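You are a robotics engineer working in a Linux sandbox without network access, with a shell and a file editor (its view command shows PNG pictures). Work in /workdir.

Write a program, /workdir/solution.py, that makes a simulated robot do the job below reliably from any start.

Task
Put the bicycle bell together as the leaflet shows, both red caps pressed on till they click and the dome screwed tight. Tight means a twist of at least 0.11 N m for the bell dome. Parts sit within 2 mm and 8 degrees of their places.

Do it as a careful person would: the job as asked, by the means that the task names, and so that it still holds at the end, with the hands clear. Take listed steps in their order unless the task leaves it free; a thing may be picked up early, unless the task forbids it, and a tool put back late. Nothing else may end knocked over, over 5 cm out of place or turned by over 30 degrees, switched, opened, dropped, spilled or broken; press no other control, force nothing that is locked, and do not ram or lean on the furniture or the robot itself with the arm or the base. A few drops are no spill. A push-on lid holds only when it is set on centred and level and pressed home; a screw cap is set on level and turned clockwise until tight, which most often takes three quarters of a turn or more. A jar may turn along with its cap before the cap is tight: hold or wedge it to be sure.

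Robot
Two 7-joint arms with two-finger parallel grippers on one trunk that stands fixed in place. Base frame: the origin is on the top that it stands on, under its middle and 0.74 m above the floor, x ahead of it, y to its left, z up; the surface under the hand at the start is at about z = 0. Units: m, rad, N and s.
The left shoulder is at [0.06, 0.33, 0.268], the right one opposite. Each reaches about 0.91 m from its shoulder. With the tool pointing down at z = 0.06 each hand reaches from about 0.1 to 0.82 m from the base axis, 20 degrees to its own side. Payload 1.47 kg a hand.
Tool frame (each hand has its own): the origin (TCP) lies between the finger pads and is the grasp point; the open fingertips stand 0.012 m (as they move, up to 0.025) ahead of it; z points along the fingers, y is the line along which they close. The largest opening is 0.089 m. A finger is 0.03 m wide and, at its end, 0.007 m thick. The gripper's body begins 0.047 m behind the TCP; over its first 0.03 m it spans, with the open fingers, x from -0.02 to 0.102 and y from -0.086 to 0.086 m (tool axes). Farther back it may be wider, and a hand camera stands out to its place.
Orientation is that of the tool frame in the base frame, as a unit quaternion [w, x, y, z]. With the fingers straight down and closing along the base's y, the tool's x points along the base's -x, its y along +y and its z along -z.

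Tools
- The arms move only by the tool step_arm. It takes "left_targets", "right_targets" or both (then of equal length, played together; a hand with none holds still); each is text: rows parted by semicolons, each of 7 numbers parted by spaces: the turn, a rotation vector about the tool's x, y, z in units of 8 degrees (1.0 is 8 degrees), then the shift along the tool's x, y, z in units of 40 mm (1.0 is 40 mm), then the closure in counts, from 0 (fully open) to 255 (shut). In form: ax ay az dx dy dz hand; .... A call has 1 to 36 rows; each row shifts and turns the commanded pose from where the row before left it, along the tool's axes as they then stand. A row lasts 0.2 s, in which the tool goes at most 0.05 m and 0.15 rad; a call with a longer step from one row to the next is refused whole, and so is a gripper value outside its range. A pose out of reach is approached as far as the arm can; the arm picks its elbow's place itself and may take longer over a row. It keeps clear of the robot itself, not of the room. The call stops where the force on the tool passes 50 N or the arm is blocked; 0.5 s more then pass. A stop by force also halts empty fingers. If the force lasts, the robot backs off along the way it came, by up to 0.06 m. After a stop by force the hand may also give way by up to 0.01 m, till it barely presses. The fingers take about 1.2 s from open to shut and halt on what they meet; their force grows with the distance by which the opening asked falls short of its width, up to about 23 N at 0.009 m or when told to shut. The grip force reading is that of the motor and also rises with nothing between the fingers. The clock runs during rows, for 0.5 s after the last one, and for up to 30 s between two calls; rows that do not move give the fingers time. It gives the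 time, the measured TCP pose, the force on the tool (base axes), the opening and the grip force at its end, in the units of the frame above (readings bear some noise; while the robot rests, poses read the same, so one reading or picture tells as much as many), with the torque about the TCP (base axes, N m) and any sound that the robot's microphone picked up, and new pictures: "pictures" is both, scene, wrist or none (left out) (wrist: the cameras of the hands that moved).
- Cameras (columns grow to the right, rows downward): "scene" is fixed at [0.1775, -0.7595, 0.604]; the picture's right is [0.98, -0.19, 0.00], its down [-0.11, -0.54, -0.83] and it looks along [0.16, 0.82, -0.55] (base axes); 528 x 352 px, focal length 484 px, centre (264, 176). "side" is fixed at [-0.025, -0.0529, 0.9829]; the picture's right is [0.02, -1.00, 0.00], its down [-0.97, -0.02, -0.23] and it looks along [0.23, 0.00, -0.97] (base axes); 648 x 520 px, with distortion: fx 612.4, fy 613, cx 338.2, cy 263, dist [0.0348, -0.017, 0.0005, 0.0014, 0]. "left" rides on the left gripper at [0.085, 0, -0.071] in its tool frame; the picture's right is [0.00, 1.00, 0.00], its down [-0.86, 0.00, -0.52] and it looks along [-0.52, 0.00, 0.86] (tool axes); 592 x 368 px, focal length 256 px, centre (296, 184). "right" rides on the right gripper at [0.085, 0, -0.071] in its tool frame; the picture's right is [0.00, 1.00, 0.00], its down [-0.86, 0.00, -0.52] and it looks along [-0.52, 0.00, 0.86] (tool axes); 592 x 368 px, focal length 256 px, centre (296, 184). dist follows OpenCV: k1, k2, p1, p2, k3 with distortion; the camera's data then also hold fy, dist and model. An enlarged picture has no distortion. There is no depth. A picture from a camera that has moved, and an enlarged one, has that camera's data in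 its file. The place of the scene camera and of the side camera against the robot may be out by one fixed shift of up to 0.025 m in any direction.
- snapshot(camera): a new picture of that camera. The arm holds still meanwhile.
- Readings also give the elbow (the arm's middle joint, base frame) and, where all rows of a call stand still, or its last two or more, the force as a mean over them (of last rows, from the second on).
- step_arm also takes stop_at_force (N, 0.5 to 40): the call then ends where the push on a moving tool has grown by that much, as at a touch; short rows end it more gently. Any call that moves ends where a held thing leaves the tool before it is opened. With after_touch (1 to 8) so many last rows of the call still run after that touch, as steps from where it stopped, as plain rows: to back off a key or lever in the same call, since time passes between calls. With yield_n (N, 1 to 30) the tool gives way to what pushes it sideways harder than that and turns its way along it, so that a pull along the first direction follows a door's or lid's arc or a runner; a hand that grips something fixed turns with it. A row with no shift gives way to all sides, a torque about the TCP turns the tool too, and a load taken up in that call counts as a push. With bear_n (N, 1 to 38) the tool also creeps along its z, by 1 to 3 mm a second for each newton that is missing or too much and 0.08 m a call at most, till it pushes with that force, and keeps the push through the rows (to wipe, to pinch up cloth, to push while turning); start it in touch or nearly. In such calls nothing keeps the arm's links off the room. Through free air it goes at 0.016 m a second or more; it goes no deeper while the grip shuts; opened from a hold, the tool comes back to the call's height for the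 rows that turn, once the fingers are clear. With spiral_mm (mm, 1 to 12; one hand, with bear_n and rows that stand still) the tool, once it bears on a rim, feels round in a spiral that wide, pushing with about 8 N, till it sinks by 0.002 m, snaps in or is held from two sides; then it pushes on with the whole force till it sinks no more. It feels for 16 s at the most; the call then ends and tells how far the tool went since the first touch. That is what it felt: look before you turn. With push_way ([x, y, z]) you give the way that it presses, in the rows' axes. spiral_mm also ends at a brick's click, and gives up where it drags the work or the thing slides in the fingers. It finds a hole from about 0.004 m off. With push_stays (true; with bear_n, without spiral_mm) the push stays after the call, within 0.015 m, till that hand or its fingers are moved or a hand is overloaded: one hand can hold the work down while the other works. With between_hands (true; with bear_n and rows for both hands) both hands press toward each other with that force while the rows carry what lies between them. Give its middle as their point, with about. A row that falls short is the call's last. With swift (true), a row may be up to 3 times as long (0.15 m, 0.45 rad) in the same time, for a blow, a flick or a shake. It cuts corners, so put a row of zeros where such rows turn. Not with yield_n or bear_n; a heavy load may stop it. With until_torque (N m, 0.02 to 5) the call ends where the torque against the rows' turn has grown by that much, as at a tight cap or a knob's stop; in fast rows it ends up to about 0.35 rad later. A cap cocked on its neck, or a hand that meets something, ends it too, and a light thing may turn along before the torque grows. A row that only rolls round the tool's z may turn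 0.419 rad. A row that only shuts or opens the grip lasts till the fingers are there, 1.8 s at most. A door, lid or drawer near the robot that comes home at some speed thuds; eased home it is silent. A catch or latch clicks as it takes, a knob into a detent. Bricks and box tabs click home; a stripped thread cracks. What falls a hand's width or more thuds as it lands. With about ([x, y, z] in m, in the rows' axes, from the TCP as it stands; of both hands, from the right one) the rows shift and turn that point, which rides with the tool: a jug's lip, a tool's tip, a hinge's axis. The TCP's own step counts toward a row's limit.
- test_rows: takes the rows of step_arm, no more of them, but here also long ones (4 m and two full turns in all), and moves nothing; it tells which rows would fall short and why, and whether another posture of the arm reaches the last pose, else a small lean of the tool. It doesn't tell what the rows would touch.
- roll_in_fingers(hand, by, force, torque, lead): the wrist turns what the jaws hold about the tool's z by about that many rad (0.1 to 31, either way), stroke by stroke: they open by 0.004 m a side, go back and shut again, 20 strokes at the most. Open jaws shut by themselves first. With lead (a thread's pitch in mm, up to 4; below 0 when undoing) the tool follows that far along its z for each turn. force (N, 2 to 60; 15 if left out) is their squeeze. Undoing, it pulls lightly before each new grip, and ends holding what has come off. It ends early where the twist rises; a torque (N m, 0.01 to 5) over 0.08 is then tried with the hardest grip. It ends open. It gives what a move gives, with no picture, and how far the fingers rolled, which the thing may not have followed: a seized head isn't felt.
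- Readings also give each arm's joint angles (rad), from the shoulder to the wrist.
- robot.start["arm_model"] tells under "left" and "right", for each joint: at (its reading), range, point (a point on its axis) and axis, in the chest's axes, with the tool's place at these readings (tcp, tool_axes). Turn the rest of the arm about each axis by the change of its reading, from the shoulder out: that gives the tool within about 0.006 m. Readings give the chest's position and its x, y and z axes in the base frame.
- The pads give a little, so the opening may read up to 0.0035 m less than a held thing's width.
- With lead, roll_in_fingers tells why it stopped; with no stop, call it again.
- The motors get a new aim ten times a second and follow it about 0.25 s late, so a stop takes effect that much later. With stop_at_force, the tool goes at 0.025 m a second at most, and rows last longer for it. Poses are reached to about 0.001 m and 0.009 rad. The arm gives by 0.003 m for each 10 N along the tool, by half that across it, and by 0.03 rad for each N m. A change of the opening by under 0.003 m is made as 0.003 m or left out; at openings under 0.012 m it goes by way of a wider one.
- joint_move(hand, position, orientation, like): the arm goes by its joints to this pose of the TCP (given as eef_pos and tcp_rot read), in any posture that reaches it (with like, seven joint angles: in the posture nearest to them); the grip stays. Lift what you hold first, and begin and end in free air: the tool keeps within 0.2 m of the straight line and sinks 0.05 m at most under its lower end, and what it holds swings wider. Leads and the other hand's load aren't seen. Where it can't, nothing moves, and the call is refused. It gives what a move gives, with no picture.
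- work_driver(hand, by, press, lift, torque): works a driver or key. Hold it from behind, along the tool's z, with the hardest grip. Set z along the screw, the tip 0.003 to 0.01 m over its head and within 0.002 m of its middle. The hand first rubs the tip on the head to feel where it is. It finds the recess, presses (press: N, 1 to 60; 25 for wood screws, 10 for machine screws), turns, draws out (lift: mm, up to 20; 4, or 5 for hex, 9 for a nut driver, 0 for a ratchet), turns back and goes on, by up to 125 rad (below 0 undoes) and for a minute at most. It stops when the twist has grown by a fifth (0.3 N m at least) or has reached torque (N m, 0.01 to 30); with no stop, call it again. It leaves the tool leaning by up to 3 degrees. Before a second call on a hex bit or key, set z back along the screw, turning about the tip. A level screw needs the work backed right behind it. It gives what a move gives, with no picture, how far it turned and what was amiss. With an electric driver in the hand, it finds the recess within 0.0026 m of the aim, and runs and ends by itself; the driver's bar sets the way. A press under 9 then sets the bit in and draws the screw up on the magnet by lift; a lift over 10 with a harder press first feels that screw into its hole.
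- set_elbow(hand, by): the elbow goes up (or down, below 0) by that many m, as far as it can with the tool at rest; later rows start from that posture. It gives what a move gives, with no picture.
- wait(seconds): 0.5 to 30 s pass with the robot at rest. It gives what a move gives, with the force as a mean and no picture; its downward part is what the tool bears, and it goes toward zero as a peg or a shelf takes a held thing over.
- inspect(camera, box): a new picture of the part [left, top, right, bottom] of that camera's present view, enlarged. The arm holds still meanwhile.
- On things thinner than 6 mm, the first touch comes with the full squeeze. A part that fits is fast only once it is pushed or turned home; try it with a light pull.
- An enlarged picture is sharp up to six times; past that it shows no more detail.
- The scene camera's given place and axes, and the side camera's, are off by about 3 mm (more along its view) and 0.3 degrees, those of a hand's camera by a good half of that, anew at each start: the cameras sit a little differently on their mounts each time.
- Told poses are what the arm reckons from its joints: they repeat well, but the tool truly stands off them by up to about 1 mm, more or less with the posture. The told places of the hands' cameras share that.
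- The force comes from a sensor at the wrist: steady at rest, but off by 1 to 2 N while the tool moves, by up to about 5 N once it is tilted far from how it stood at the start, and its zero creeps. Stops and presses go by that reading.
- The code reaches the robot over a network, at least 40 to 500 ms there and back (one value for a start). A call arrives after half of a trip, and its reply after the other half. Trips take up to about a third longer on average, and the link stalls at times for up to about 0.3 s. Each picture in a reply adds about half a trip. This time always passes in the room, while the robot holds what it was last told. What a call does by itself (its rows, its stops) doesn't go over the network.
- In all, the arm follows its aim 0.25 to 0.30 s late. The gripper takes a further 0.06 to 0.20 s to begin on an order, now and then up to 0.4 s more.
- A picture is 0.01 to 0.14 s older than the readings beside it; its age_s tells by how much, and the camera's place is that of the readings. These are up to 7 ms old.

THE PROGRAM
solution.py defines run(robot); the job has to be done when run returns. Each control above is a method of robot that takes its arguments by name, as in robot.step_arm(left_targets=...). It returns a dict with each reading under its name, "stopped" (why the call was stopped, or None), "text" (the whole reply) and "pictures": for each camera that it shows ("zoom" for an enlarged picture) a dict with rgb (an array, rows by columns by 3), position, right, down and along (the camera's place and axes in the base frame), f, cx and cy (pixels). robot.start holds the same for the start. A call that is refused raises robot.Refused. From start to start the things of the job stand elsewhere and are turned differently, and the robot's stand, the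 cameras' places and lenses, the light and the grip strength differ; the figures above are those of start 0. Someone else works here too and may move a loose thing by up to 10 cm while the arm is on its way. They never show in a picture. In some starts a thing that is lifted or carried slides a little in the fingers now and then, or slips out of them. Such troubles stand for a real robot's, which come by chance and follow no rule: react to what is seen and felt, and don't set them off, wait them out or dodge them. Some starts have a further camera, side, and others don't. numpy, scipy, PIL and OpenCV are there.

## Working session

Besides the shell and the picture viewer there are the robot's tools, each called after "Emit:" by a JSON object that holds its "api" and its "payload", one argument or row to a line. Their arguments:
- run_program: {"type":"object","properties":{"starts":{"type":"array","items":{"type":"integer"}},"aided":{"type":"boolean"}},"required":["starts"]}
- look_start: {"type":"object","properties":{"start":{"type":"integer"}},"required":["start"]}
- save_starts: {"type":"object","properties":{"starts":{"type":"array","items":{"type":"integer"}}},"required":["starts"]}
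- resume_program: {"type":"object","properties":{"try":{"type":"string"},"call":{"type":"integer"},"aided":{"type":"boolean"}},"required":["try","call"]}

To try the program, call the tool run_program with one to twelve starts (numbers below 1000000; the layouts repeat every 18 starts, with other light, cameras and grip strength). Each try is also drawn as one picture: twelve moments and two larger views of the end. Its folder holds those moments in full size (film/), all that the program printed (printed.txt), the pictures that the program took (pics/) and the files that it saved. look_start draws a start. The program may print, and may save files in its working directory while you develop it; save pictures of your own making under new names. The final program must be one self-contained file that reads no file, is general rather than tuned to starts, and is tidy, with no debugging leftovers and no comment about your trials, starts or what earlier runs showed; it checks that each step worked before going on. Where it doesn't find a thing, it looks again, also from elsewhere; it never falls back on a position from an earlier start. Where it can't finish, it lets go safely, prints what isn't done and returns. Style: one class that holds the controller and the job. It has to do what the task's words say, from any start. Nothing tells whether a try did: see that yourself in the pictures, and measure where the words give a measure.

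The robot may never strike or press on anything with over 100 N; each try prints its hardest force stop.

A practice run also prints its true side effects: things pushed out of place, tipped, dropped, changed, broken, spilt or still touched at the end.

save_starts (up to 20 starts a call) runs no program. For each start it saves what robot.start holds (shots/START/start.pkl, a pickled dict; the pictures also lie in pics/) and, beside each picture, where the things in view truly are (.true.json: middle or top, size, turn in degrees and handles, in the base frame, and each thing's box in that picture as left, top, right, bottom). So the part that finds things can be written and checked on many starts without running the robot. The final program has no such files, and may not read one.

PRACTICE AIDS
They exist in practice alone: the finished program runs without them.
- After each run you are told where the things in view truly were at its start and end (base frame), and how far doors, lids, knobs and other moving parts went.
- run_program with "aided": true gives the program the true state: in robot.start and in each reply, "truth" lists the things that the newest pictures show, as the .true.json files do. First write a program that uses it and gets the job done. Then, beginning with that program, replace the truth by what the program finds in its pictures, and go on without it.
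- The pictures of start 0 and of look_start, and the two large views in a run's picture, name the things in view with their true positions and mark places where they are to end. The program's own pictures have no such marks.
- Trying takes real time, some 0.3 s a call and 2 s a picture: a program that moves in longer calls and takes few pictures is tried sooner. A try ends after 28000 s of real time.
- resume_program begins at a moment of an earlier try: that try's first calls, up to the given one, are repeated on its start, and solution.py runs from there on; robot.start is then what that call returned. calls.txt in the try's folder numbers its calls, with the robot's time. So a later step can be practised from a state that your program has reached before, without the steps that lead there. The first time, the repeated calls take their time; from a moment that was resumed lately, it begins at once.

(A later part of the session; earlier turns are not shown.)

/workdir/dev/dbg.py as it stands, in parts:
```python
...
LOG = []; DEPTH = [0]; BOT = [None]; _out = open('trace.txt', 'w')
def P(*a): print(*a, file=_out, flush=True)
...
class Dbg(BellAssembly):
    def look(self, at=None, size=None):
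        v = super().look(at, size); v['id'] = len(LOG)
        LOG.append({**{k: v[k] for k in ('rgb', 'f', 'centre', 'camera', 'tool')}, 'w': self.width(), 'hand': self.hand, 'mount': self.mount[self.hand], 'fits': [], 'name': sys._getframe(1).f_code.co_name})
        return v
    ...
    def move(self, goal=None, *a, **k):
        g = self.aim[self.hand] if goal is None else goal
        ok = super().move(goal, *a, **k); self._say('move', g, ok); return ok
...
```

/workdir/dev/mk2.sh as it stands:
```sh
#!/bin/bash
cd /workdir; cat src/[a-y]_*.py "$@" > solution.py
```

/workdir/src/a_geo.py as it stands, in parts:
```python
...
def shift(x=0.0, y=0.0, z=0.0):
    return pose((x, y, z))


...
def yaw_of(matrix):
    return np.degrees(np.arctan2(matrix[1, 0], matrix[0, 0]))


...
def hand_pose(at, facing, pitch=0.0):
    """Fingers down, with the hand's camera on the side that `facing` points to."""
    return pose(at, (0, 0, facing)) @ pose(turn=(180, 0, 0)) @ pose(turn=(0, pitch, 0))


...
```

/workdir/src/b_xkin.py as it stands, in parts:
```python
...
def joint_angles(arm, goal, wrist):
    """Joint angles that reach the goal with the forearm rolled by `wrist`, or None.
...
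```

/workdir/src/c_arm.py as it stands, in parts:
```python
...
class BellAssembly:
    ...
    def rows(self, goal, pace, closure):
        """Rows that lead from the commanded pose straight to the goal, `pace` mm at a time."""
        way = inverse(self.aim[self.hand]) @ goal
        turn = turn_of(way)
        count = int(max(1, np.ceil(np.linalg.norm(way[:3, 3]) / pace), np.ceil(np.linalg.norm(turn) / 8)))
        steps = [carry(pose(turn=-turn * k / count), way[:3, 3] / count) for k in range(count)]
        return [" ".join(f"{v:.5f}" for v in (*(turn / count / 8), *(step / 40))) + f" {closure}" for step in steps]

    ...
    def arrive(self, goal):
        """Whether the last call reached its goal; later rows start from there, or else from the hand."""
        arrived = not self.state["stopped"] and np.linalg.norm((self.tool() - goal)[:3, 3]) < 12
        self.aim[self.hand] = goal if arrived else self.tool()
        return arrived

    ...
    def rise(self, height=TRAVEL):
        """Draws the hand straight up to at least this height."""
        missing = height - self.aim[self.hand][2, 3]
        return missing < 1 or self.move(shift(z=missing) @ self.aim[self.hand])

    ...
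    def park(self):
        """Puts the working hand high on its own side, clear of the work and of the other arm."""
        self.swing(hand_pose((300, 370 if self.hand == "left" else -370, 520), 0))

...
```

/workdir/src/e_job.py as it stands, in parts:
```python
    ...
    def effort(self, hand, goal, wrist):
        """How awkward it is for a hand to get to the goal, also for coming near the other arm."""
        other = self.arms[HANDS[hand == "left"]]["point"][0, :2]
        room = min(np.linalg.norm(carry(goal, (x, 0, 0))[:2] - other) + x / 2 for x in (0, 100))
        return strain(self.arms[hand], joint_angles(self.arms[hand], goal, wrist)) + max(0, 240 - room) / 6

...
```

```bash
cd /workdir; awk '/== pick ring/{c++} c>=2' runs/014_start0/trace.txt | cut -c1-330 | head -50; echo ------; awk '/== place cap/{c++} c>=1' runs/014_start2/trace.txt | cut -c1-250; grep -v "^left\|^right_\(el\|jo\|gr\)\|^chest" runs/014_start2/printed.txt | head -60
```

```text
== pick ring
182 move r [235.5 -37.3 190. ] -91 err [-0.3  0.3 -0.2] F [-0.9  0.4 -0.4] Tz 0.00 w 22.0  
182 swing r [ 271.2 -232.4  190. ] 180 err [ 36.  195.4  -0.7] F [ 0.4  0.9 -0.4] Tz 0.00 w 22.0 [ -56  -20  102  117 -157  -61  -54] FAIL 
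184 move r [235.5 -37.3 270. ] -91 err [-0.5  0.2 -0.1] F [-0.4  0.1  0.2] Tz 0.00 w 22.0  
189 swing r [ 300. -370.  520.] 0 err [-0.4 -0.4 -0.4] F [-0.2 -0.2 -0.1] Tz 0.00 w 22.0 [ -8 -31   0  95   0 116  -9]  
191 move l [300. 370. 520.] 0 err [ 0.3 -0.2  0. ] F [0.1 0.3 0.1] Tz 0.01 w 0.0  
194 swing l [ 340.  -179.7  320. ] 0 err [-0.5  1.2 -0.1] F [ 0.1  0.1 -0.3] Tz 0.01 w 0.0 [ 90  19 -30  83  -1  75  62]  
   sight ring v[53] at [ 194.84 -231.34   25.04] yaw -0.0 tilt 0.0 q 0.99 d [ 0.34  0.32  0.04  0.   -0.02  0.  ]
199 swing l [300. 370. 520.] 0 err [-0.5 -0.4 -0.3] F [0.2 0.4 0. ] Tz 0.01 w 0.0 [ -9 -31   0  95   0 116  -9]  
203 swing r [ 257.8 -231.3  190. ] 180 err [  0.1   0.5 -80.1] F [ 0.1  0.4 -0. ] Tz 0.01 w 22.0 [ -51  -41   46  133 -151  -79  -19] FAIL 
212 swing r [ 300. -370.  520.] 0 err [-0.6 -0.2  0.5] F [-0.2 -0.1 -0.2] Tz 0.01 w 22.0 [ -8 -31  -1  95   0 116  -9]  
213 move l [300. 370. 520.] 0 err [ 0.1 -0.1 -0.1] F [0.3 0.3 0. ] Tz 0.02 w 0.0  
217 swing l [ 340.  -179.7  320. ] 0 err [-0.1 -0.3  0.2] F [0.2 0.3 0. ] Tz 0.03 w 0.0 [ 90  18 -31  83  -1  75  62]  
   sight ring v[55] at [ 195.06 -231.28   25.39] yaw 0.0 tilt 0.0 q 0.98 d [ 0.56  0.29  0.39 -0.01 -0.02  0.  ]
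222 swing l [300. 370. 520.] 0 err [ 0.3 -0.8  0.2] F [ 0.1  0.2 -0.1] Tz 0.02 w 0.0 [ -9 -31  -1  95   0 116  -9]  
227 swing r [ 258.  -231.3  190. ] -180 err [  0.4  -0.1 -79.9] F [ 0.1  0.1 -0.3] Tz 0.01 w 22.0 [ -52  -41   47  133 -151  -80  -19] FAIL 
234 swing r [ 300. -370.  520.] 0 err [ 0.2  0.2 -0.1] F [ 0.4 -0.6  0.1] Tz 0.01 w 22.0 [ -9 -31   0  95   0 116  -9]  
236 move l [300. 370. 520.] 0 err [-0.4  0.1  0.2] F [0.1 0.2 0.1] Tz 0.02 w 0.0  
239 swing l [ 340.  -179.7  320. ] 0 err [ 0.   0.3 -0.6] F [0.1 0.3 0.1] Tz 0.03 w 0.0 [ 91  18 -31  83  -1  75  62]  
   sight ring v[57] at [ 194.87 -231.12   25.07] yaw 0.0 tilt 0.0 q 0.98 d [ 0.37  0.53  0.07 -0.02 -0.03  0.  ]
244 swing l [300. 370. 520.] 0 err [-0.3 -0.2 -0.5] F [0.4 0.2 0.3] Tz 0.02 w 0.0 [ -9 -31   0  95   0 116  -9]  
249 swing r [ 257.8 -231.1  190. ] -180 err [  0.4   0.3 -80.1] F [-0.2  0.2  0. ] Tz 0.00 w 22.0 [ -52  -41   47  133 -151  -80  -19] FAIL 
257 swing r [ 300. -370.  520.] 0 err [-0.3  0.2  0. ] F [ 0.  -0.8 -0.3] Tz 0.01 w 22.0 [ -9 -31   0  95   0 116 -10]  
258 move l [300. 370. 520.] 0 err [ 0.2  0.3 -0.2] F [0.  0.5 0.2] Tz 0.01 w 0.0  
261 swing l [ 340.  -179.7  320. ] 0 err [-0.5  0.6 -0.1] F [0.1 0.6 0. ] Tz 0.04 w 0.0 [ 90  18 -30  83  -2  75  62]  
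   sight ring v[59] at [ 194.87 -231.16   25.2 ] yaw 0.0 tilt 0.0 q 0.99 d [ 0.37  0.6   0.2  -0.02 -0.01  0.  ]
266 swing l [300. 370. 520.] 0 err [-0.2  0.5  0.1] F [0.  0.3 0. ] Tz 0.02 w 0.0 [ -9 -31   0  95   0 116  -9]  
266 swing r [ 257.8 -231.1  190. ] -180 err [ -41.9 -139.2 -330. ] F [ 0.1  0.7 -0. ] Tz 0.00 w 22.0 [ -9 -31   0  95   0 116 -10] FAIL 
Traceback (most recent call last):
  File "solution.py", line 922, in run
    Dbg(robot).run()
    ~~~~~~~~~~~~~~^^
  File "solution.py", line 875, in run
    self.place(name, seat, self.pick(name, seat))
                           ~~~~~~~~~^^^^^^^^^^^^
  File "solution.py", line 917, in pick
    P('== pick', name); return super().pick(name, *a)
                               ~~~~~~~~~~~~^^^^^^^^^^
  File "solution.py", line 808, in pick
    raise RuntimeError(f"the {name} could not be picked up")
RuntimeError: the ring could not be picked up

------
== place cap [   6.88   -0.02   20.01  127.07 -127.07   -0.33]
220 move l [ 239.4 -178.3  190. ] -90 err [-0.5  0.6 -0.2] F [-0.6  0.3  0. ] Tz 0.00 w 10.1  
221 swing l [235.5  30.8 212.1] -90 err [-0.3 -0.2  0.5] F [-0.4 -0.1  0.2] Tz 0.00 w 10.1 [ 58 -23   1 142   1  61 -31]  
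222 move l [235.5  30.8 212.1] -90 err [-0.1  0.1  0.3] F [-0.4  0.2  0.2] Tz 0.00 w 10.1  
223 move l [235.4 -39.2 211.6] -90 err [0.6 0.5 0.1] F [-0.1 -0.2 -0.1] Tz -0.01 w 10.1  
225 move l [235.4 -38.7 142.6] -90 err [-0.8  0.4  0.2] F [-0.9 -0.1  0.1] Tz 0.01 w 10.1  
   cross_sight stand v[64, 65] at [235.35 -60.75  72.48] yaw 0.0 tilt 0.1 q 0.83 d [ 0.   -0.04 -0.03 -0.03 -0.01  0.09]
   fit rotor v[64, 65] at [235.07 -60.96  91.87] yaw 0.6 tilt 0.1 q 0.82 d [-0.29 -0.21 -0.12 -0.04  0.04  0.63]
   fit cap v[66] at [235.43 -45.09 122.93] yaw -0.0 tilt 0.4 q 0.91 d [-0.01  0.02 -0.03 -0.26 -0.4   0.  ]
227 move l [234.8 -38.6 122.4] -89 err [-0.6  0.2 -0.4] F [-0.7 -0.   0.2] Tz 0.01 w 10.1  
229 move l [234.8 -38.6 116.4] -89 err [ 0.2 -0.1 -0.6] F [-1.2 -0.  -0.8] Tz 0.01 w 10.1  
   fit cap v[67] at [235.08 -45.61  97.34] yaw 0.5 tilt 0.8 q 0.87 d [-0.   -0.07  0.05 -0.21  0.26  0.  ]
231 move l [234.8 -38.6 114.9] -89 err [-0.2 -0.3 -1.6] F [-2.1  0.1 -2.4] Tz 0.01 w 10.1  
233 move l [234.8 -38.6 113.4] -89 err [-0.3 -0.6 -2.5] F [-4.4  0.1 -5.4] Tz 0.00 w 10.1  
234 move l [234.8 -38.6 111.9] -89 err [-0.7 -0.5 -2.8] F [-5.1  0.2 -6.3] Tz -0.01 w 10.1   heard: snap
236 move l [234.8 -38.6 110.4] -89 err [-0.7 -0.8 -3.9] F [-6.7  0.5 -9.4] Tz -0.01 w 10.1  
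238 move l [234.8 -38.6 108.9] -89 err [-0.7 -0.8 -5. ] F [ -7.5   0.  -11.5] Tz -0.01 w 10.1  
239 move l [234.8 -38.6 107.4] -89 err [-0.8 -0.9 -6.1] F [ -8.5   0.2 -13.9] Tz -0.01 w 10.1  
241 move l [234.8 -38.6 105.9] -89 err [-0.8 -1.4 -7.6] F [ -9.5   0.3 -16. ] Tz -0.01 w 10.1  
242 move l [234.8 -38.6 104.4] -89 err [-0.7 -1.8 -8.6] F [-10.2  -0.5 -17.8] Tz -0.01 w 10.1  
   fit cap v[68] at [236.85 -44.24  93.96] yaw 0.6 tilt 3.0 q 0.69 d [ 0.04  0.5   0.56 -2.24  0.64 -0.02]
245 move l [234.8 -38.6 104.4] -89 err [ -0.8  -1.5 -10.1] F [-0.5  0.1 -0.1] Tz 0.00 w 17.9  
246 move l [234.8 -38.6 142.4] -89 err [-0.4  0.4 -0.5] F [-0.6  0.3  0.3] Tz -0.01 w 17.9  
   sight cap v[69] at [236.46 -45.57  96.6 ] yaw 0.6 tilt 0.5 q 0.90 d [ 1.55 -0.13  0.25  0.03 -0.6  -0.  ]
== pick cap
249 move l [234.8 -38.6 190. ] -89 err [-0.3  0.1 -0.5] F [-0.4  0.1  0.5] Tz 0.00 w 17.9  
251 swing l [300. 370. 520.] 0 err [-0.5 -0.4  0.4] F [-0.2 -0.4  0.4] Tz 0.01 w 17.9 [ -9 -31   0  95   0 116 -10]  
260 swing r [ 303.1 -239.1  190. ] 180 err [0.4 0.3 0.6] F [-0.3  0.3 -0. ] Tz -0.01 w 28.5 [ -64  -32   64  136 -149  -63  -19]  
261 move r [ 303.1 -239.1  145. ] 180 err [ 0.5 -0.3  0.3] F [-0.1  0.1  0.1] Tz -0.01 w 18.3  
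264 move r [ 233.1 -239.1  145. ] 180 err [ 0.2 -0.2  0.2] F [-0.1  0.2  0.3] Tz 0.00 w 18.3  
265 move r [ 233.  -239.2   82.1] 180 err [ 0.   0.6 -0. ] F [ 0.   0.6 -0. ] Tz 0.00 w 18.3  
   cross_sight cap v[70, 71] at [ 241.3  -236.21   26.53] yaw -0.0 tilt 0.2 q 0.93 d [1.29 3.07 0.32 0.04 0.15 0.  ]
266 move r [ 234.3 -236.2   66.4] 180 err [-0.1  0.4 -0.3] F [ 0.1 -0.   0.4] Tz -0.01 w 18.3  
268 move r [ 234.3 -236.2   46.4] 180 err [ 0.6  0.2 -0. ] F [0.3 0.4 0. ] Tz 0.00 w 18.3  
270 move r [ 234.3 -236.2   46.4] 180 err [ 0.5  0.1 -0.3] F [-0.1  0.3  0.1] Tz 0.00 w 10.1  
   fit cap v[72] at [ 241.16 -235.95   26.91] yaw -89.9 tilt 0.5 q 0.92 d [-0.08 -0.09  0.33 -0.44 -0.26 -0.  ]
272 move r [ 234.3 -236.2   66.4] 180 err [ 0.3  0.8 -1.2] F [-0.1  0.2  0.1] Tz -0.01 w 10.1  
   fit cap v[73] at [ 241.42 -235.27   47.55] yaw -89.9 tilt 0.4 q 0.88 d [-0.08  0.02  0.22 -0.28 -0.34  0.  ]
== place cap [  -7.48   -0.     19.97  127.   -127.51   -0.81]
274 move r [ 234.3 -236.2  190. ] 180 err [ 1.   0.2 -1.1] F [0.1 0.4 0. ] Tz -0.01 w 10.1  
277 swing r [236.4 -14.6 211.9] -90 err [-0.2 -0.2  0.3] F [ 0.  -0.   0.4] Tz -0.01 w 10.1 [ -57  -27   99  111 -150  -68  -59]  
278 move r [236.4 -14.6 211.9] -90 err [-0.1 -0.1  0.3] F [ 0.  -0.2  0.2] Tz 0.00 w 10.1  
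279 move r [236.1 -84.5 211.4] -90 err [ 0.5 -0.2  0.3] F [-0.4 -0.5 -0.1] Tz 0.00 w 10.1  
281 move r [235.7 -84.1 142.4] -90 err [ 0.3  0.2 -0.2] F [ 0.1  0.  -0.1] Tz -0.01 w 10.1  
   cross_sight stand v[74, 75] at [234.91 -60.12  72.19] yaw -0.0 tilt 0.1 q 0.65 d [-0.44  0.64 -0.3   0.02  0.02 -0.04]
   fit rotor v[74, 75] at [234.82 -60.42  91.5 ] yaw -3.6 tilt 0.3 q 0.61 d [-0.11 -0.3  -0.19 -0.3   0.13 -3.52]
   fit cap v[76] at [235.12 -76.69 123.46] yaw 0.2 tilt 0.2 q 0.84 d [ 0.01 -0.15  0.14 -0.13  0.05  0.  ]
283 move r [233.4 -83.2 121.9] -94 err [-0.2  0.4 -0.5] F [-0.3 -0.3 -0. ] Tz -0.02 w 10.1  
285 move r [233.4 -83.2 115.9] -94 err [-0.2 -0.  -0.5] F [ 0.2  0.1 -0.3] Tz -0.01 w 10.1  
   fit cap v[77] at [233.45 -75.53  96.8 ] yaw -3.3 tilt 0.5 q 0.85 d [-0.   -0.05  0.06  0.11 -0.05  0.  ]
287 move r [233.4 -83.2 114.4] -94 err [-0.  -0.3 -1.5] F [ 0.7 -0.  -2.8] Tz -0.01 w 10.1  
288 move r [233.4 -83.2 112.9] -94 err [ 0.1 -0.6 -2.5] F [ 1.3  0.2 -5.2] Tz -0.01 w 10.1  
290 move r [233.4 -83.2 111.4] -94 err [-0.1 -0.5 -2.9] F [ 1.7  1.  -8.5] Tz -0.01 w 10.1   heard: snap
292 move r [233.4 -83.2 109.9] -94 err [-0.1 -0.5 -4.3] F [  2.6   0.3 -11.5] Tz -0.01 w 10.1  
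293 move r [233.4 -83.2 108.4] -94 err [-0.  -0.5 -5.7] F [  3.1   0.7 -14.2] Tz 0.00 w 10.1  
295 move r [233.4 -83.2 106.9] -94 err [ 0.1 -1.1 -6.4] F [  3.2   1.  -16.7] Tz 0.00 w 10.1  
297 move r [233.4 -83.2 105.4] -94 err [-0.1 -1.5 -7.1] F [  3.5   0.9 -18.8] Tz -0.01 w 10.1  
298 move r [233.4 -83.2 103.9] -94 err [-0.2 -1.5 -8.3] F [  4.5   0.1 -22.6] Tz -0.01 w 10.1  
   fit cap v[78] at [235.55 -75.71  92.65] yaw -3.5 tilt 1.0 q 0.32 d [ 0.23 -0.07 -0.07 -0.68 -0.53  0.  ]
300 move r [233.4 -83.2 103.9] -94 err [ 0.  -1.5 -8.6] F [-0.1 -0.1 -0. ] Tz -0.01 w 17.9  
302 move r [233.4 -83.2 141.9] -94 err [ 0.1 -0.4 -0.2] F [-0.  -0.1  0.3] Tz 0.00 w 17.9  
   sight cap v[79] at [235.33 -75.15  95.98] yaw -3.6 tilt 0.6 q 0.86 d [ 1.4   0.81 -0.08  0.29  0.4  -0.  ]
== pick dome
304 move r [233.4 -83.2 190. ] -94 err [ 0.2 -0.4 -0.5] F [-0.1 -0.3  0.3] Tz -0.02 w 17.9  
306 swing r [  64.4 -106.6  190. ] -60 err [ 0.3  0.4 -0.1] F [0.3 0.1 0.5] Tz -0.01 w 17.9 [  13  -33   54  141 -151  -64  -72]  
307 move r [  64.4 -106.6  145. ] -60 err [ 0.1  0.3 -0. ] F [ 0.  -0.2  0.4] Tz -0.01 w 74.5  
308 move r [  64.4 -106.6  145. ] -60 err [ 0.1  0.3 -0.1] F [ 0.1 -0.   0.3] Tz -0.01 w 74.5  
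310 move r [  63.8 -108.4   64.1] -60 err [-0.1  0.   0.5] F [-0.  -0.   0.4] Tz -0.01 w 74.5  
   cross_sight dome v[80, 81] at [  67.63 -105.99   -0.13] yaw -0.0 tilt 0.5 q 0.85 d [ 4.35  3.86  3.34  1.66 -0.16 -0.  ]
311 move r [  67.6 -106.    51.3] -60 err [-0.5 -0.4 -0.2] F [-0.  -0.1 -0. ] Tz -0.01 w 74.5  
313 move r [  67.6 -106.    31.3] -60 err [ 0.2 -0.2  0.9] F [ 0.2 -0.1  0.1] Tz 0.00 w 74.5  
315 move r [  67.6 -106.    31.3] -60 err [ 0.4 -0.2  0.8] F [ 0.2  0.2 -0.4] Tz -0.01 w 56.6  
   fit dome v[82] at [  67.47 -105.86   -0.11] yaw 120.0 tilt 0.8 q 0.85 d [-0.04 -0.19 -0.29 -0.36 -0.53  0.  ]
318 move r [  67.6 -106.    51.3] -60 err [0.2 0.5 0.1] F [ 0.2 -0.1  0.4] Tz -0.02 w 56.6  
   fit dome v[83] at [  67.04 -105.9    20.54] yaw 120.0 tilt 0.6 q 0.79 d [-0.05 -0.2  -0.24 -0.05 -0.51 -0.  ]
== place dome [ -0.22  -0.05  30.87   0.15 179.69   0.26]
319 move r [  67.6 -106.   190. ] -60 err [0.6 0.2 0.1] F [-0.  -0.1  0.8] Tz -0.01 w 56.6  
322 swing r [305.5 -60.7 202.6] 180 err [ 0.1 -0.2  0.6] F [-0.1  0.2  0.7] Tz -0.02 w 56.6 [ -71  -30   98  111 -147  -68   15]  
323 move r [305.5 -60.7 202.6] 180 err [ 0.1  0.2 -0.4] F [-0.  -0.   0.6] Tz -0.02 w 56.6  
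324 move r [235.5 -60.5 203. ] 180 err [-0.2 -0.5  0.4] F [-0.1  0.2  0.6] Tz 0.00 w 56.6  
326 move r [235.2 -60.4 156.1] 180 err [-0.6 -0.6  0.1] F [-0.2  0.3  0.3] Tz -0.01 w 56.6  
   cross_sight stand v[84, 85] at [234.34 -59.63  72.36] yaw 0.2 tilt 0.1 q 0.74 d [-0.57  0.49  0.17 -0.07  0.02  0.28]
   fit dome v[86] at [235.42 -60.68 125.59] yaw 0.0 tilt 0.2 q 0.69 d [-0.07  0.    0.07 -0.14  0.08  0.  ]
327 move r [234.2 -59.6 136.2] -180 err [-0.2 -0.2  0.3] F [-0.1  0.1  0.6] Tz -0.01 w 56.6  
334 move r [234.2 -59.6 108.2] -180 err [-0.3 -0.2 -4.2] F [ 0.2  0.5 -0.3] Tz -0.01 w 56.6 [ -59  -30   99  129 -142  -53   17] FAIL  stopped in row 28 (right hand): the force on the tool changed by as much as was asked; the commanded pose now lies 
   fit dome v[87] at [234.71 -59.7   81.37] yaw 0.0 tilt 0.5 q 0.76 d [ 0.04 -0.02 -0.04 -0.05 -0.18 -0.  ]
388 roll r [234.8 -60.3 110.4] -148 err [0. 0. 0.] F [ 0.1 -0.1  0.4] Tz -0.01 w 70.6 [ -59  -30  100  129 -142  -53  -16] FAIL fingers rolled: 12.008 strokes: 6
444 roll r [235.  -60.4 109.4] -116 err [-0. -0.  0.] F [ 0.  -0.1  0.5] Tz 0.00 w 70.6 [ -61  -29  102  128 -142  -52  -47] FAIL fingers rolled: 12.008 strokes: 6
458 roll r [235.2 -59.4 108.6] -113 err [-0. -0. -0.] F [-0.4 -0.2  0.3] Tz 0.00 w 69.8 [ -61  -30  101  128 -142  -53  -51] FAIL fingers rolled: 0.716 strokes: 2 stopped: the twist at the wrist rose to the torque asked for
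   fit dome v[91] at [234.81 -59.67  78.13] yaw 67.0 tilt 0.4 q 0.69 d [-0.2  -0.14  0.1  -0.61 -0.62  0.  ]
460 move r [235.2 -59.4 108.6] -113 err [-0. -0. -0.] F [-0.  -0.1  0.3] Tz -0.01 w 74.1  
463 move r [234.2 -59.6 156.2] -180 err [-0.4  0.5 -0.7] F [-0.3 -0.   0.1] Tz 0.00 w 74.1  
   sight dome v[92] at [234.73 -59.49  77.73] yaw 0.2 tilt 0.8 q 0.62 d [ 0.38  0.13  0.37  0.03 -0.92 -0.  ]
464 move r [234.2 -59.6 270. ] -180 err [-1.  -0.1 -0.6] F [-0.1  0.2  0.5] Tz -0.01 w 74.1  
470 swing r [ 300. -370.  520.] 0 err [-0.3  0.   0.2] F [ 0.  -0.   0.3] Tz -0.01 w 74.1 [ -9 -31   0  95   0 116  -9]  
SEATED lever [-0.31 -0.09  0.93] [ 1.7 -2.5 -1.9] 0.7
SEATED gear [-0.04  0.4   0.12] [ 0.3 -0.  -0.3] 0.81
SEATED rotor [-0.19  0.04 -0.1 ] [ 0.   0.4 -0.1] 0.89
SEATED ring [-0.    0.79 -0.45] [-2.  0. -0.] 0.9
SEATED ring [ 0.23 -0.29 -0.79] [0.8 0.2 0. ] 0.9
SEATED cap [ 1.55 -0.13  0.25] [ 0.  -0.6 -0. ] 0.9
SEATED cap [ 1.4   0.81 -0.08] [ 0.3  0.4 -0. ] 0.86
time_s: 388.2
right_eef_pos: [0.2348, -0.0603, 0.1104]
right_tcp_rot: [-0.003, -0.276, 0.961, -0.001]
right_force: [0.0, -0.1, -0.4]
right_mean force: [-0.07, 0.16, -0.41]
right_torque: [0.01, 0.01, -0.01]
fingers rolled: 12.008
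strokes: 6
time_s: 443.9
right_eef_pos: [0.235, -0.0604, 0.1094]
right_tcp_rot: [-0.007, -0.531, 0.848, 0.004]
right_force: [0.1, -0.1, -0.5]
right_mean force: [0.06, 0.01, -0.53]
right_torque: [0.01, 0.03, 0.0]
fingers rolled: 12.008
strokes: 6
time_s: 458.5
right_eef_pos: [0.2352, -0.0594, 0.1086]
right_tcp_rot: [-0.007, -0.551, 0.834, 0.001]
right_force: [0.3, 0.3, -0.3]
right_mean force: [0.14, 0.02, -0.29]
right_torque: [-0.05, 0.06, 0.0]
fingers rolled: 0.716
strokes: 2
stopped: the twist at the wrist rose to the torque asked for
SEATED dome [0.38 0.13 0.37] [ 0.  -0.9 -0. ] 0.62
```

View /workdir/runs/014_start2/film.png

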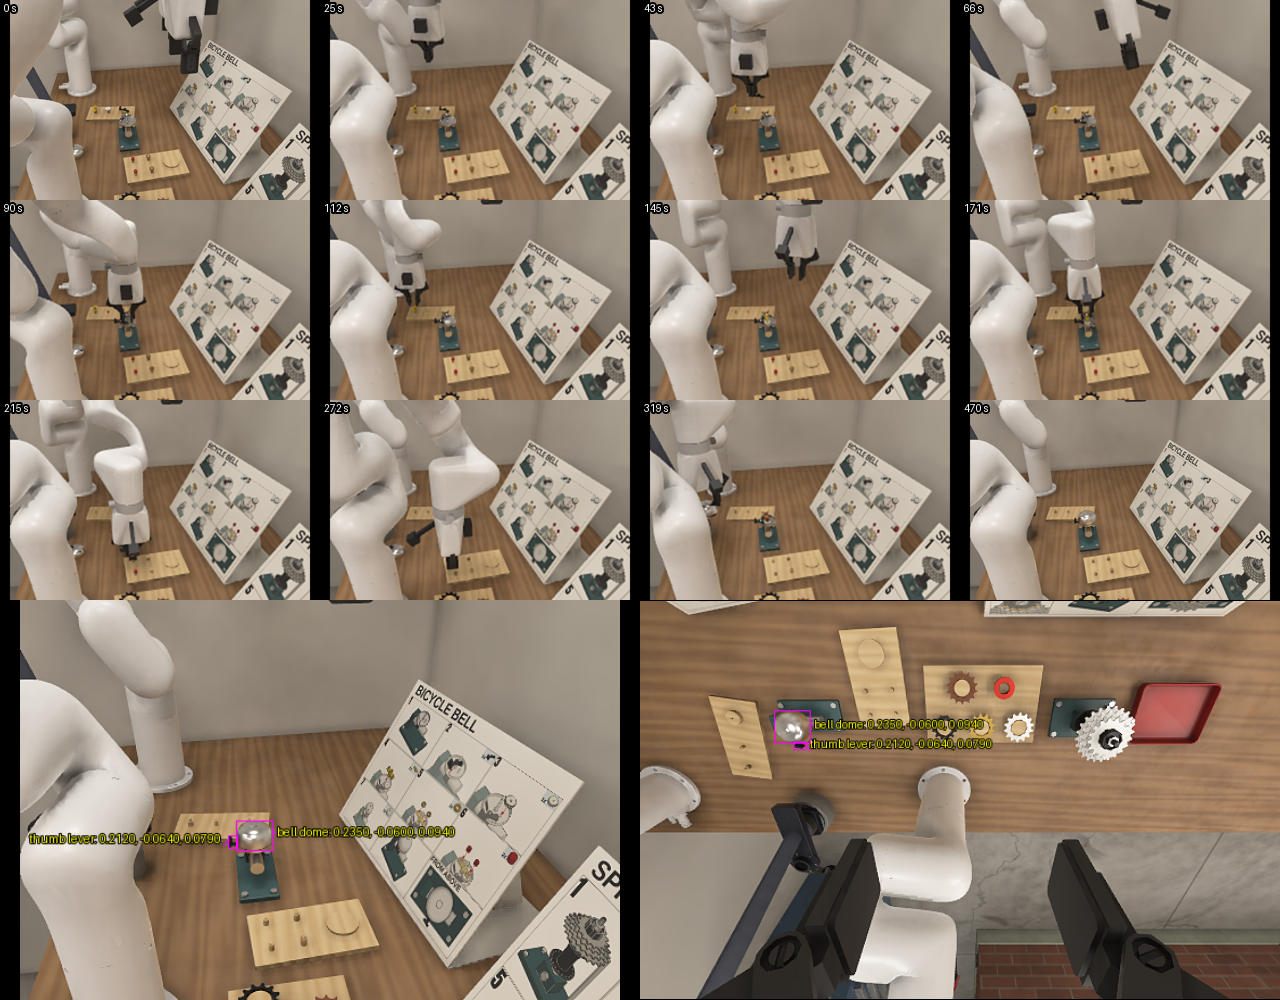

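```bash
cd /workdir; grep -n "joint_move" runs/014_start0/calls.txt | tail -22 | cut -c1-420; tail -12 runs/014_start2/calls.txt | cut -c1-250
```

```text
115:115 149.5 s joint_move
116:116 150.7 s joint_move
129:129 166.8 s joint_move
144:144 188.4 s joint_move
145:145 189.4 s joint_move
147:147 193.6 s joint_move
150:150 198.6 s joint_move
151:151 203.4 s joint_move
152:152 211.2 s joint_move
153:153 212.1 s joint_move
155:155 216.7 s joint_move
158:158 221.8 s joint_move
159:159 227.2 s joint_move
160:160 233.0 s joint_move
161:161 233.9 s joint_move
163:163 238.7 s joint_move
166:166 243.7 s joint_move
167:167 249.0 s joint_move
168:168 255.9 s joint_move
169:169 256.9 s joint_move
171:171 260.9 s joint_move
174:174 265.9 s joint_move
267 388.4 s inspect
268 443.9 s roll_in_fingers
269 444.0 s inspect
270 458.5 s roll_in_fingers
271 458.6 s inspect
272 458.8 s inspect
273 460.3 s step_arm
274 462.7 s step_arm
275 462.9 s inspect
276 464.4 s step_arm
277 469.2 s joint_move
278 470.1 s joint_move
```

```bash
cd /workdir; cat > dev/e6.py <<'E'

def run(robot):
    B=Dbg(robot)
    def jm(goal,like):
        x, y, z, w = Rotation.from_matrix(goal[:3, :3]).as_quat().tolist()
        try:
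            k={} if like is None else {'like':np.radians(like).tolist()}
            B.state = robot.joint_move(hand=B.hand, position=(goal[:3, 3] / 1000).tolist(), orientation=[w, x, y, z], **k)
            B.arrive(goal); P('ok',goal[:3,3],round(yaw_of(goal)),None if like is None else like.round(),np.degrees(B.state[B.hand+'_joint angles']).round(), B.state['time_s']); return True
        except robot.Refused as e:
            P('REF',goal[:3,3],round(yaw_of(goal)),None if like is None else like.round(),str(e)); return False
    for B.hand in ('left','right'):
        B.rise(400);B.park()
    A=B.arms['right']
    for fac in (180,90,-90,0):
      for wr in (-150,150):
        g=hand_pose((195,-231,46),fac)@shift(-7,0,0)
        P('---',fac,wr,[round(B.effort('right',shift(z=z)@g,wr),1) for z in (0,100,144,224)])
        if B.effort('right',g,wr)>20: continue
        top=shift(z=224)@g
        if jm(top,joint_angles(A,top,wr)):
            B.wrist['right']=wr
            mid=shift(z=144)@g
            jm(mid,joint_angles(A,mid,wr))
            for goal in (shift(z=99)@g@shift(-70),shift(z=99)@g,shift(z=36)@g):
                P('test',robot.test_rows(right_targets='; '.join(B.rows(goal,1000,0)))['text'][:400])
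                B.move(goal);P(np.degrees(B.state['right_joint angles']).round(),B.state['right_elbow'])
        B.park()
E
dev/mk2.sh dev/dbg.py dev/e6.py
```

```text
(no output)
```

Emit:
{"api": "run_program", "payload": {
  "starts": [0]
}}

```text
start 0: the program ran to its end; ended at 95 s after 54 calls; force stops 0; side effects: none; picture: runs/015_start0/film.png
truly, at the start (base frame, m): thumb lever middle [0.3, 0.122, 0.027], turned -97.0 degrees; white gear middle [0.239, 0.132, 0.025], turned -97.0 degrees; yellow striker rotor middle [0.192, 0.138, 0.029], turned -97.0 degrees; brass striker ring middle [0.2, -0.179, 0.024], turned -95.0 degrees; brass striker ring middle [0.195, -0.231, 0.024], turned -95.0 degrees; red peg cap middle [0.154, -0.175, 0.024], turned -95.0 degrees; red peg cap middle [0.149, -0.227, 0.024], turned -95.0 degrees; bell dome middle [0.102, -0.016, 0.015], turned 172.0 degrees; rusty sprocket middle [0.293, -0.372, 0.026], turned -90.0 degrees; bell leaflet middle [0.499, -0.132, 0.133], turned -88.0 degrees; black sprocket middle [0.217, -0.336, 0.026], turned -90.0 degrees; red knurled ring middle [0.293, -0.452, 0.026], turned -90.0 degrees; gold sprocket middle [0.217, -0.412, 0.026], turned -90.0 degrees; sprocket board middle [0.255, -0.412, 0.014], turned -90.0 degrees; dome board middle [0.214, -0.207, 0.013], turned -95.0 degrees; gear board middle [0.251, 0.13, 0.014], turned -97.0 degrees
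truly, at the end (base frame, m): thumb lever middle [0.3, 0.122, 0.027], turned -97.0 degrees; white gear middle [0.239, 0.132, 0.025], turned -97.0 degrees; yellow striker rotor middle [0.192, 0.138, 0.029], turned -97.0 degrees; brass striker ring middle [0.2, -0.179, 0.024], turned -95.0 degrees; brass striker ring middle [0.195, -0.231, 0.024], turned -95.0 degrees; red peg cap middle [0.154, -0.175, 0.024], turned -95.0 degrees; red peg cap middle [0.149, -0.227, 0.024], turned -95.0 degrees; bell dome middle [0.102, -0.016, 0.015], turned 172.0 degrees
```

```bash
cd /workdir; cut -c1-420 runs/015_start0/trace.txt
```

```text
1 move l [386.1  67.1 400. ] 180 err [0.  0.2 0.3] F [-0.1  0.   0.6] Tz 0.00 w 88.9  
5 swing l [300. 370. 520.] 0 err [ 0.   0.2 -0.3] F [ 0.2  0.4 -0.3] Tz 0.00 w 88.9 [ -9 -31   0  95   0 116  -9]  
6 move r [ 352.5 -300.   400. ] -180 err [ 0.5 -0.1 -0.3] F [-0.2  0.3 -0.1] Tz 0.00 w 88.9  
10 swing r [ 300. -370.  520.] 0 err [0.3 0.3 0.2] F [ 0.   0.  -0.1] Tz 0.00 w 88.9 [ -8 -31  -1  95   0 116  -9]  
--- 180 -150 [np.float64(0.5), np.float64(0.8), np.float64(0.9), np.float64(0.9)]
REF [ 202. -231.  270.] 180 [ -48.  -54.   38.  142. -150.  -86.  -25.] it found no way there; nothing moved
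11 swing r [ 300. -370.  520.] 0 err [0.1 0.3 0.1] F [0.  0.2 0. ] Tz 0.00 w 88.9 [ -8 -31  -1  95   0 116  -9]  
--- 180 150 [np.float64(0.7), np.float64(4.0), np.float64(4.8), np.float64(5.3)]
ok [ 202. -231.  270.] 180 [117. -54. -38. 142. 150. -86.  95.] [111. -50. -37. 141. 152. -83.  89.] 15.6
ok [ 202. -231.  190.] 180 [104. -44. -42. 152. 150. -68.  84.] [106. -45. -42. 152. 149. -69.  86.] 16.8
test every row is in reach
18 move r [ 272. -231.  145.] 180 err [-0.7 -0.3 -0.3] F [ 0.1 -0.2 -0.2] Tz 0.00 w 88.9  
[113. -39. -65. 146. 139. -61.  77.] [0.1701, -0.465, 0.509]
test every row is in reach
20 move r [ 202. -231.  145.] 180 err [ 0.  -0.3 -0.6] F [-0.2  0.3 -0.3] Tz 0.01 w 88.9  
[107. -42. -47. 157. 145. -60.  87.] [0.1459, -0.481, 0.5089]
test every row is in reach
21 move r [ 202. -231.   82.] 180 err [ 0.4 -0.5  0. ] F [ 0.1  0.4 -0.2] Tz 0.01 w 88.9  
[112. -32. -58. 162. 140. -45.  89.] [0.1501, -0.438, 0.531]
24 move r [ 202. -231.  270.] 180 err [-0.1 -0.1 -1. ] F [-0.1  0.3 -0.5] Tz 0.00 w 88.9  
29 swing r [ 300. -370.  520.] 0 err [0.  0.  0.3] F [ 0.4 -0.3 -0. ] Tz 0.00 w 88.9 [ -8 -31  -1  95   0 116  -9]  
--- 90 -150 [np.float64(0.8), np.float64(1.0), np.float64(1.1), np.float64(1.3)]
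REF [ 195. -238.  270.] 90 [ -50.  -57.   37.  144. -150.  -88.   60.] it found no way there; nothing moved
31 swing r [ 300. -370.  520.] 0 err [0.  0.  0.3] F [ 0.3 -0.5  0.2] Tz 0.00 w 88.9 [ -8 -31  -1  95   0 116  -9]  
--- 90 150 [np.float64(3.7), np.float64(8.0), inf, np.float64(9.5)]
ok [ 195. -238.  270.] 90 [ 119.  -57.  -37.  144.  150.  -88. -172.] [ 118.  -56.  -36.  144.  150.  -87. -173.] 36.0
ok [ 195. -238.  190.] 90 None [ 117.  -56.  -44.  155.  144.  -76. -171.] 37.2
test right hand would fall short: row 1 (row 1: the arm would meet the robot's body; short by 0.017 m and 0.0 rad; no clear posture reaches the last pose from here; it does with the tool turned by [0.0, 0.262, 0.0] rad about the base axes)
39 move r [ 195. -308.  145.] 90 err [13.5 -0.3 -9. ] F [ 0.2 -0.1 -0.5] Tz 0.00 w 88.9 [ 107  -70  -46  166  137  -81 -173] FAIL right hand out of reach, approached as far as the arm can: row 3 (row 3: the arm would meet the robot's body; short by 0.016 m and 0.0 rad) 
[ 107.  -70.  -46.  166.  137.  -81. -173.] [0.1749, -0.57, 0.4012]
test every row is in reach
40 move r [ 195. -238.  145.] 90 err [ 0.2 -0.5  0.7] F [ 0.2 -0.  -0.3] Tz -0.01 w 88.9  
[ 120.  -57.  -51.  161.  136.  -70. -165.] [0.2101, -0.5069, 0.455]
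test every row is in reach
42 move r [ 195. -238.   82.] 90 err [-0.2 -0.2  0.6] F [ 0.5 -0.   0.1] Tz 0.01 w 88.9  
[ 123.  -52.  -62.  167.  126.  -58. -160.] [0.2161, -0.484, 0.4689]
44 move r [ 195. -238.  270.] 90 err [-0.1  0.3 -0.1] F [ 0.1  0.1 -0.2] Tz -0.01 w 88.9  
53 swing r [ 300. -370.  520.] 0 err [ 0.  -0.1  0. ] F [ 0.  -0.1 -0. ] Tz 0.00 w 88.9 [ -9 -31  -1  95   0 116  -9]  
--- -90 -150 [np.float64(0.8), np.float64(1.1), np.float64(1.2), np.float64(1.3)]
REF [ 195. -224.  270.] -90 [ -45.  -54.   38.  142. -150.  -86. -112.] it found no way there; nothing moved
54 swing r [ 300. -370.  520.] 0 err [ 0.  -0.1  0. ] F [ 0.  -0.3  0.1] Tz 0.00 w 88.9 [ -9 -31  -1  95   0 116  -9]  
--- -90 150 [np.float64(0.5), np.float64(3.7), np.float64(4.5), np.float64(4.8)]
ok [ 195. -224.  270.] -90 [121. -54. -38. 142. 150. -86.   9.] [117. -52. -37. 142. 151. -85.   5.] 62.0
ok [ 195. -224.  190.] -90 [108. -45. -41. 152. 150. -68.  -2.] [105. -43. -40. 151. 151. -67.  -5.] 63.3
test every row is in reach
65 move r [ 195. -154.  145.] -90 err [-0.1 -0.6  0. ] F [ 0.1  0.  -0.1] Tz 0.00 w 88.9  
[119. -23. -53. 145. 156. -52.  -7.] [0.138, -0.3842, 0.5498]
test every row is in reach
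66 move r [ 195. -224.  145.] -90 err [-0.1  0.5  0.4] F [-0.4  0.2  0.2] Tz 0.01 w 88.9  
[105. -39. -45. 156. 149. -57.  -5.] [0.135, -0.469, 0.5201]
test every row is in reach
68 move r [ 195. -224.   82.] -90 err [0.2 0.2 0.3] F [-0.5 -0.1 -0.3] Tz 0.00 w 88.9  
[109. -28. -54. 161. 145. -42.  -5.] [0.1361, -0.4189, 0.5419]
70 move r [ 195. -224.  270.] -90 err [ 0.2  0.1 -1. ] F [-0.2 -0.1  0.4] Tz 0.01 w 88.9  
76 swing r [ 300. -370.  520.] 0 err [-0.1  0.   0.1] F [0.2 0.2 0.2] Tz 0.01 w 88.9 [ -9 -31   0  95   0 116  -9]  
--- 0 -150 [inf, np.float64(4.7), np.float64(4.0), np.float64(2.8)]
--- 0 150 [np.float64(0.9), np.float64(4.3), np.float64(5.1), np.float64(5.5)]
ok [ 188. -231.  270.] 0 [123. -58. -36. 144. 150. -88. -77.] [120. -56. -36. 144. 151. -87. -80.] 80.8
ok [ 188. -231.  190.] 0 [107. -47. -40. 154. 150. -69. -90.] [106. -47. -39. 154. 151. -68. -92.] 82.1
test right hand would fall short: row 1 (row 1: the arm would meet the robot's body; short by 0.02 m and 0.0 rad; no clear posture reaches the last pose from here)
84 move r [ 118. -231.  145.] 0 err [ 16.3   0.1 -10.4] F [-0.1 -0.1 -0. ] Tz 0.00 w 88.9 [107 -45 -29 163 156 -61 -83] FAIL right hand out of reach, approached as far as the arm can: row 3 (row 3: the arm would meet the robot's body; short by 0.02 m and 0.0 rad) 
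[107. -45. -29. 163. 156. -61. -83.] [0.135, -0.491, 0.5069]
test every row is in reach
85 move r [ 188. -231.  145.] 0 err [ 0.5  0.8 -0.2] F [-0.1 -0.1 -0.3] Tz 0.00 w 88.9  
[106. -42. -44. 158. 148. -59. -92.] [0.1419, -0.4803, 0.5119]
test every row is in reach
86 move r [ 188. -231.   82.] 0 err [ 0.3  0.7 -0.2] F [-0.1 -0.1 -0.4] Tz 0.01 w 88.9  
[110. -32. -53. 163. 143. -44. -90.] [0.1429, -0.4371, 0.5331]
89 move r [ 188. -231.  270.] 0 err [ 0.7  0.3 -0.1] F [-0.3 -0.1 -0. ] Tz -0.01 w 88.9  
94 swing r [ 300. -370.  520.] 0 err [ 0.3  0.1 -0.3] F [ 0.1 -0.2  0.2] Tz 0.01 w 88.9 [ -8 -31  -1  95   0 116  -9]  
```

```bash
cd /workdir; cat > dev/e6.py <<'E'

def run(robot):
    B=Dbg(robot)
    def jm(goal,like):
        x, y, z, w = Rotation.from_matrix(goal[:3, :3]).as_quat().tolist()
        try:
            k={} if like is None else {'like':np.radians(like).tolist()}
            B.state = robot.joint_move(hand=B.hand, position=(goal[:3, 3] / 1000).tolist(), orientation=[w, x, y, z], **k)
            B.arrive(goal); P('ok',goal[:3,3],round(yaw_of(goal)),None if like is None else like.round(),np.degrees(B.state[B.hand+'_joint angles']).round(), B.state['right_elbow']); return True
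        except robot.Refused as e:
            P('REF',goal[:3,3],round(yaw_of(goal)),None if like is None else like.round(),str(e)); return False
    for B.hand in ('left','right'):
        B.rise(400);B.park()
    A=B.arms['right']; P(A['range'].round())
    g=hand_pose((300,-231,300),180)
    jm(g,joint_angles(A,g,-150)); B.wrist['right']=-150
    for at in ((258,-231,270),(258,-231,230),(258,-231,190),(258,-231,145),(202,-231,145),(202,-231,100),(202,-231,270)):
        goal=hand_pose(at,180)
        B.move(goal,10,stop_at_force=10);q=np.degrees(B.state['right_joint angles']);P(q.round(),B.state['right_elbow'],'mine',joint_angles(A,goal,-150))
        jm(shift(z=10)@goal,q)
        jm(goal,joint_angles(A,goal,-150))
    robot.snapshot(camera='scene')
    B.park()
    for yaw in (180,-130,-90):
        g=hand_pose((330,-400,450),yaw+180,-50)
        P(jm(g,None)); B.look()
    pickle.dump(LOG, open('log.pkl', 'wb'))
E
dev/mk2.sh dev/dbg.py dev/e6.py
```

```text
(no output)
```

Emit:
{"api": "run_program", "payload": {
  "starts": [0]
}}

```text
start 0: the program ran to its end; ended at 62 s after 35 calls; force stops 0; side effects: none; picture: runs/016_start0/film.png
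truly, at the start (base frame, m): thumb lever middle [0.3, 0.122, 0.027], turned -97.0 degrees; white gear middle [0.239, 0.132, 0.025], turned -97.0 degrees; yellow striker rotor middle [0.192, 0.138, 0.029], turned -97.0 degrees; brass striker ring middle [0.2, -0.179, 0.024], turned -95.0 degrees; brass striker ring middle [0.195, -0.231, 0.024], turned -95.0 degrees; red peg cap middle [0.154, -0.175, 0.024], turned -95.0 degrees; red peg cap middle [0.149, -0.227, 0.024], turned -95.0 degrees; bell dome middle [0.102, -0.016, 0.015], turned 172.0 degrees; rusty sprocket middle [0.293, -0.372, 0.026], turned -90.0 degrees; bell leaflet middle [0.499, -0.132, 0.133], turned -88.0 degrees; black sprocket middle [0.217, -0.336, 0.026], turned -90.0 degrees; red knurled ring middle [0.293, -0.452, 0.026], turned -90.0 degrees; gold sprocket middle [0.217, -0.412, 0.026], turned -90.0 degrees; sprocket board middle [0.255, -0.412, 0.014], turned -90.0 degrees; dome board middle [0.214, -0.207, 0.013], turned -95.0 degrees; gear board middle [0.251, 0.13, 0.014], turned -97.0 degrees
truly, at the end (base frame, m): thumb lever middle [0.3, 0.122, 0.027], turned -97.0 degrees; white gear middle [0.239, 0.132, 0.025], turned -97.0 degrees; yellow striker rotor middle [0.192, 0.138, 0.029], turned -97.0 degrees; brass striker ring middle [0.2, -0.179, 0.024], turned -95.0 degrees; brass striker ring middle [0.195, -0.231, 0.024], turned -95.0 degrees; red peg cap middle [0.154, -0.175, 0.024], turned -95.0 degrees; red peg cap middle [0.149, -0.227, 0.024], turned -95.0 degrees; bell dome middle [0.102, -0.016, 0.015], turned 172.0 degrees; rusty sprocket middle [0.293, -0.372, 0.026], turned -90.0 degrees; red knurled ring middle [0.293, -0.452, 0.026], turned -90.0 degrees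; gold sprocket middle [0.217, -0.412, 0.026], turned -90.0 degrees; black sprocket middle [0.217, -0.336, 0.026], turned -90.0 degrees; new silver sprocket middle [0.217, -0.488, 0.026], turned -90.0 degrees; sprocket board middle [0.255, -0.412, 0.014], turned -90.0 degrees
```

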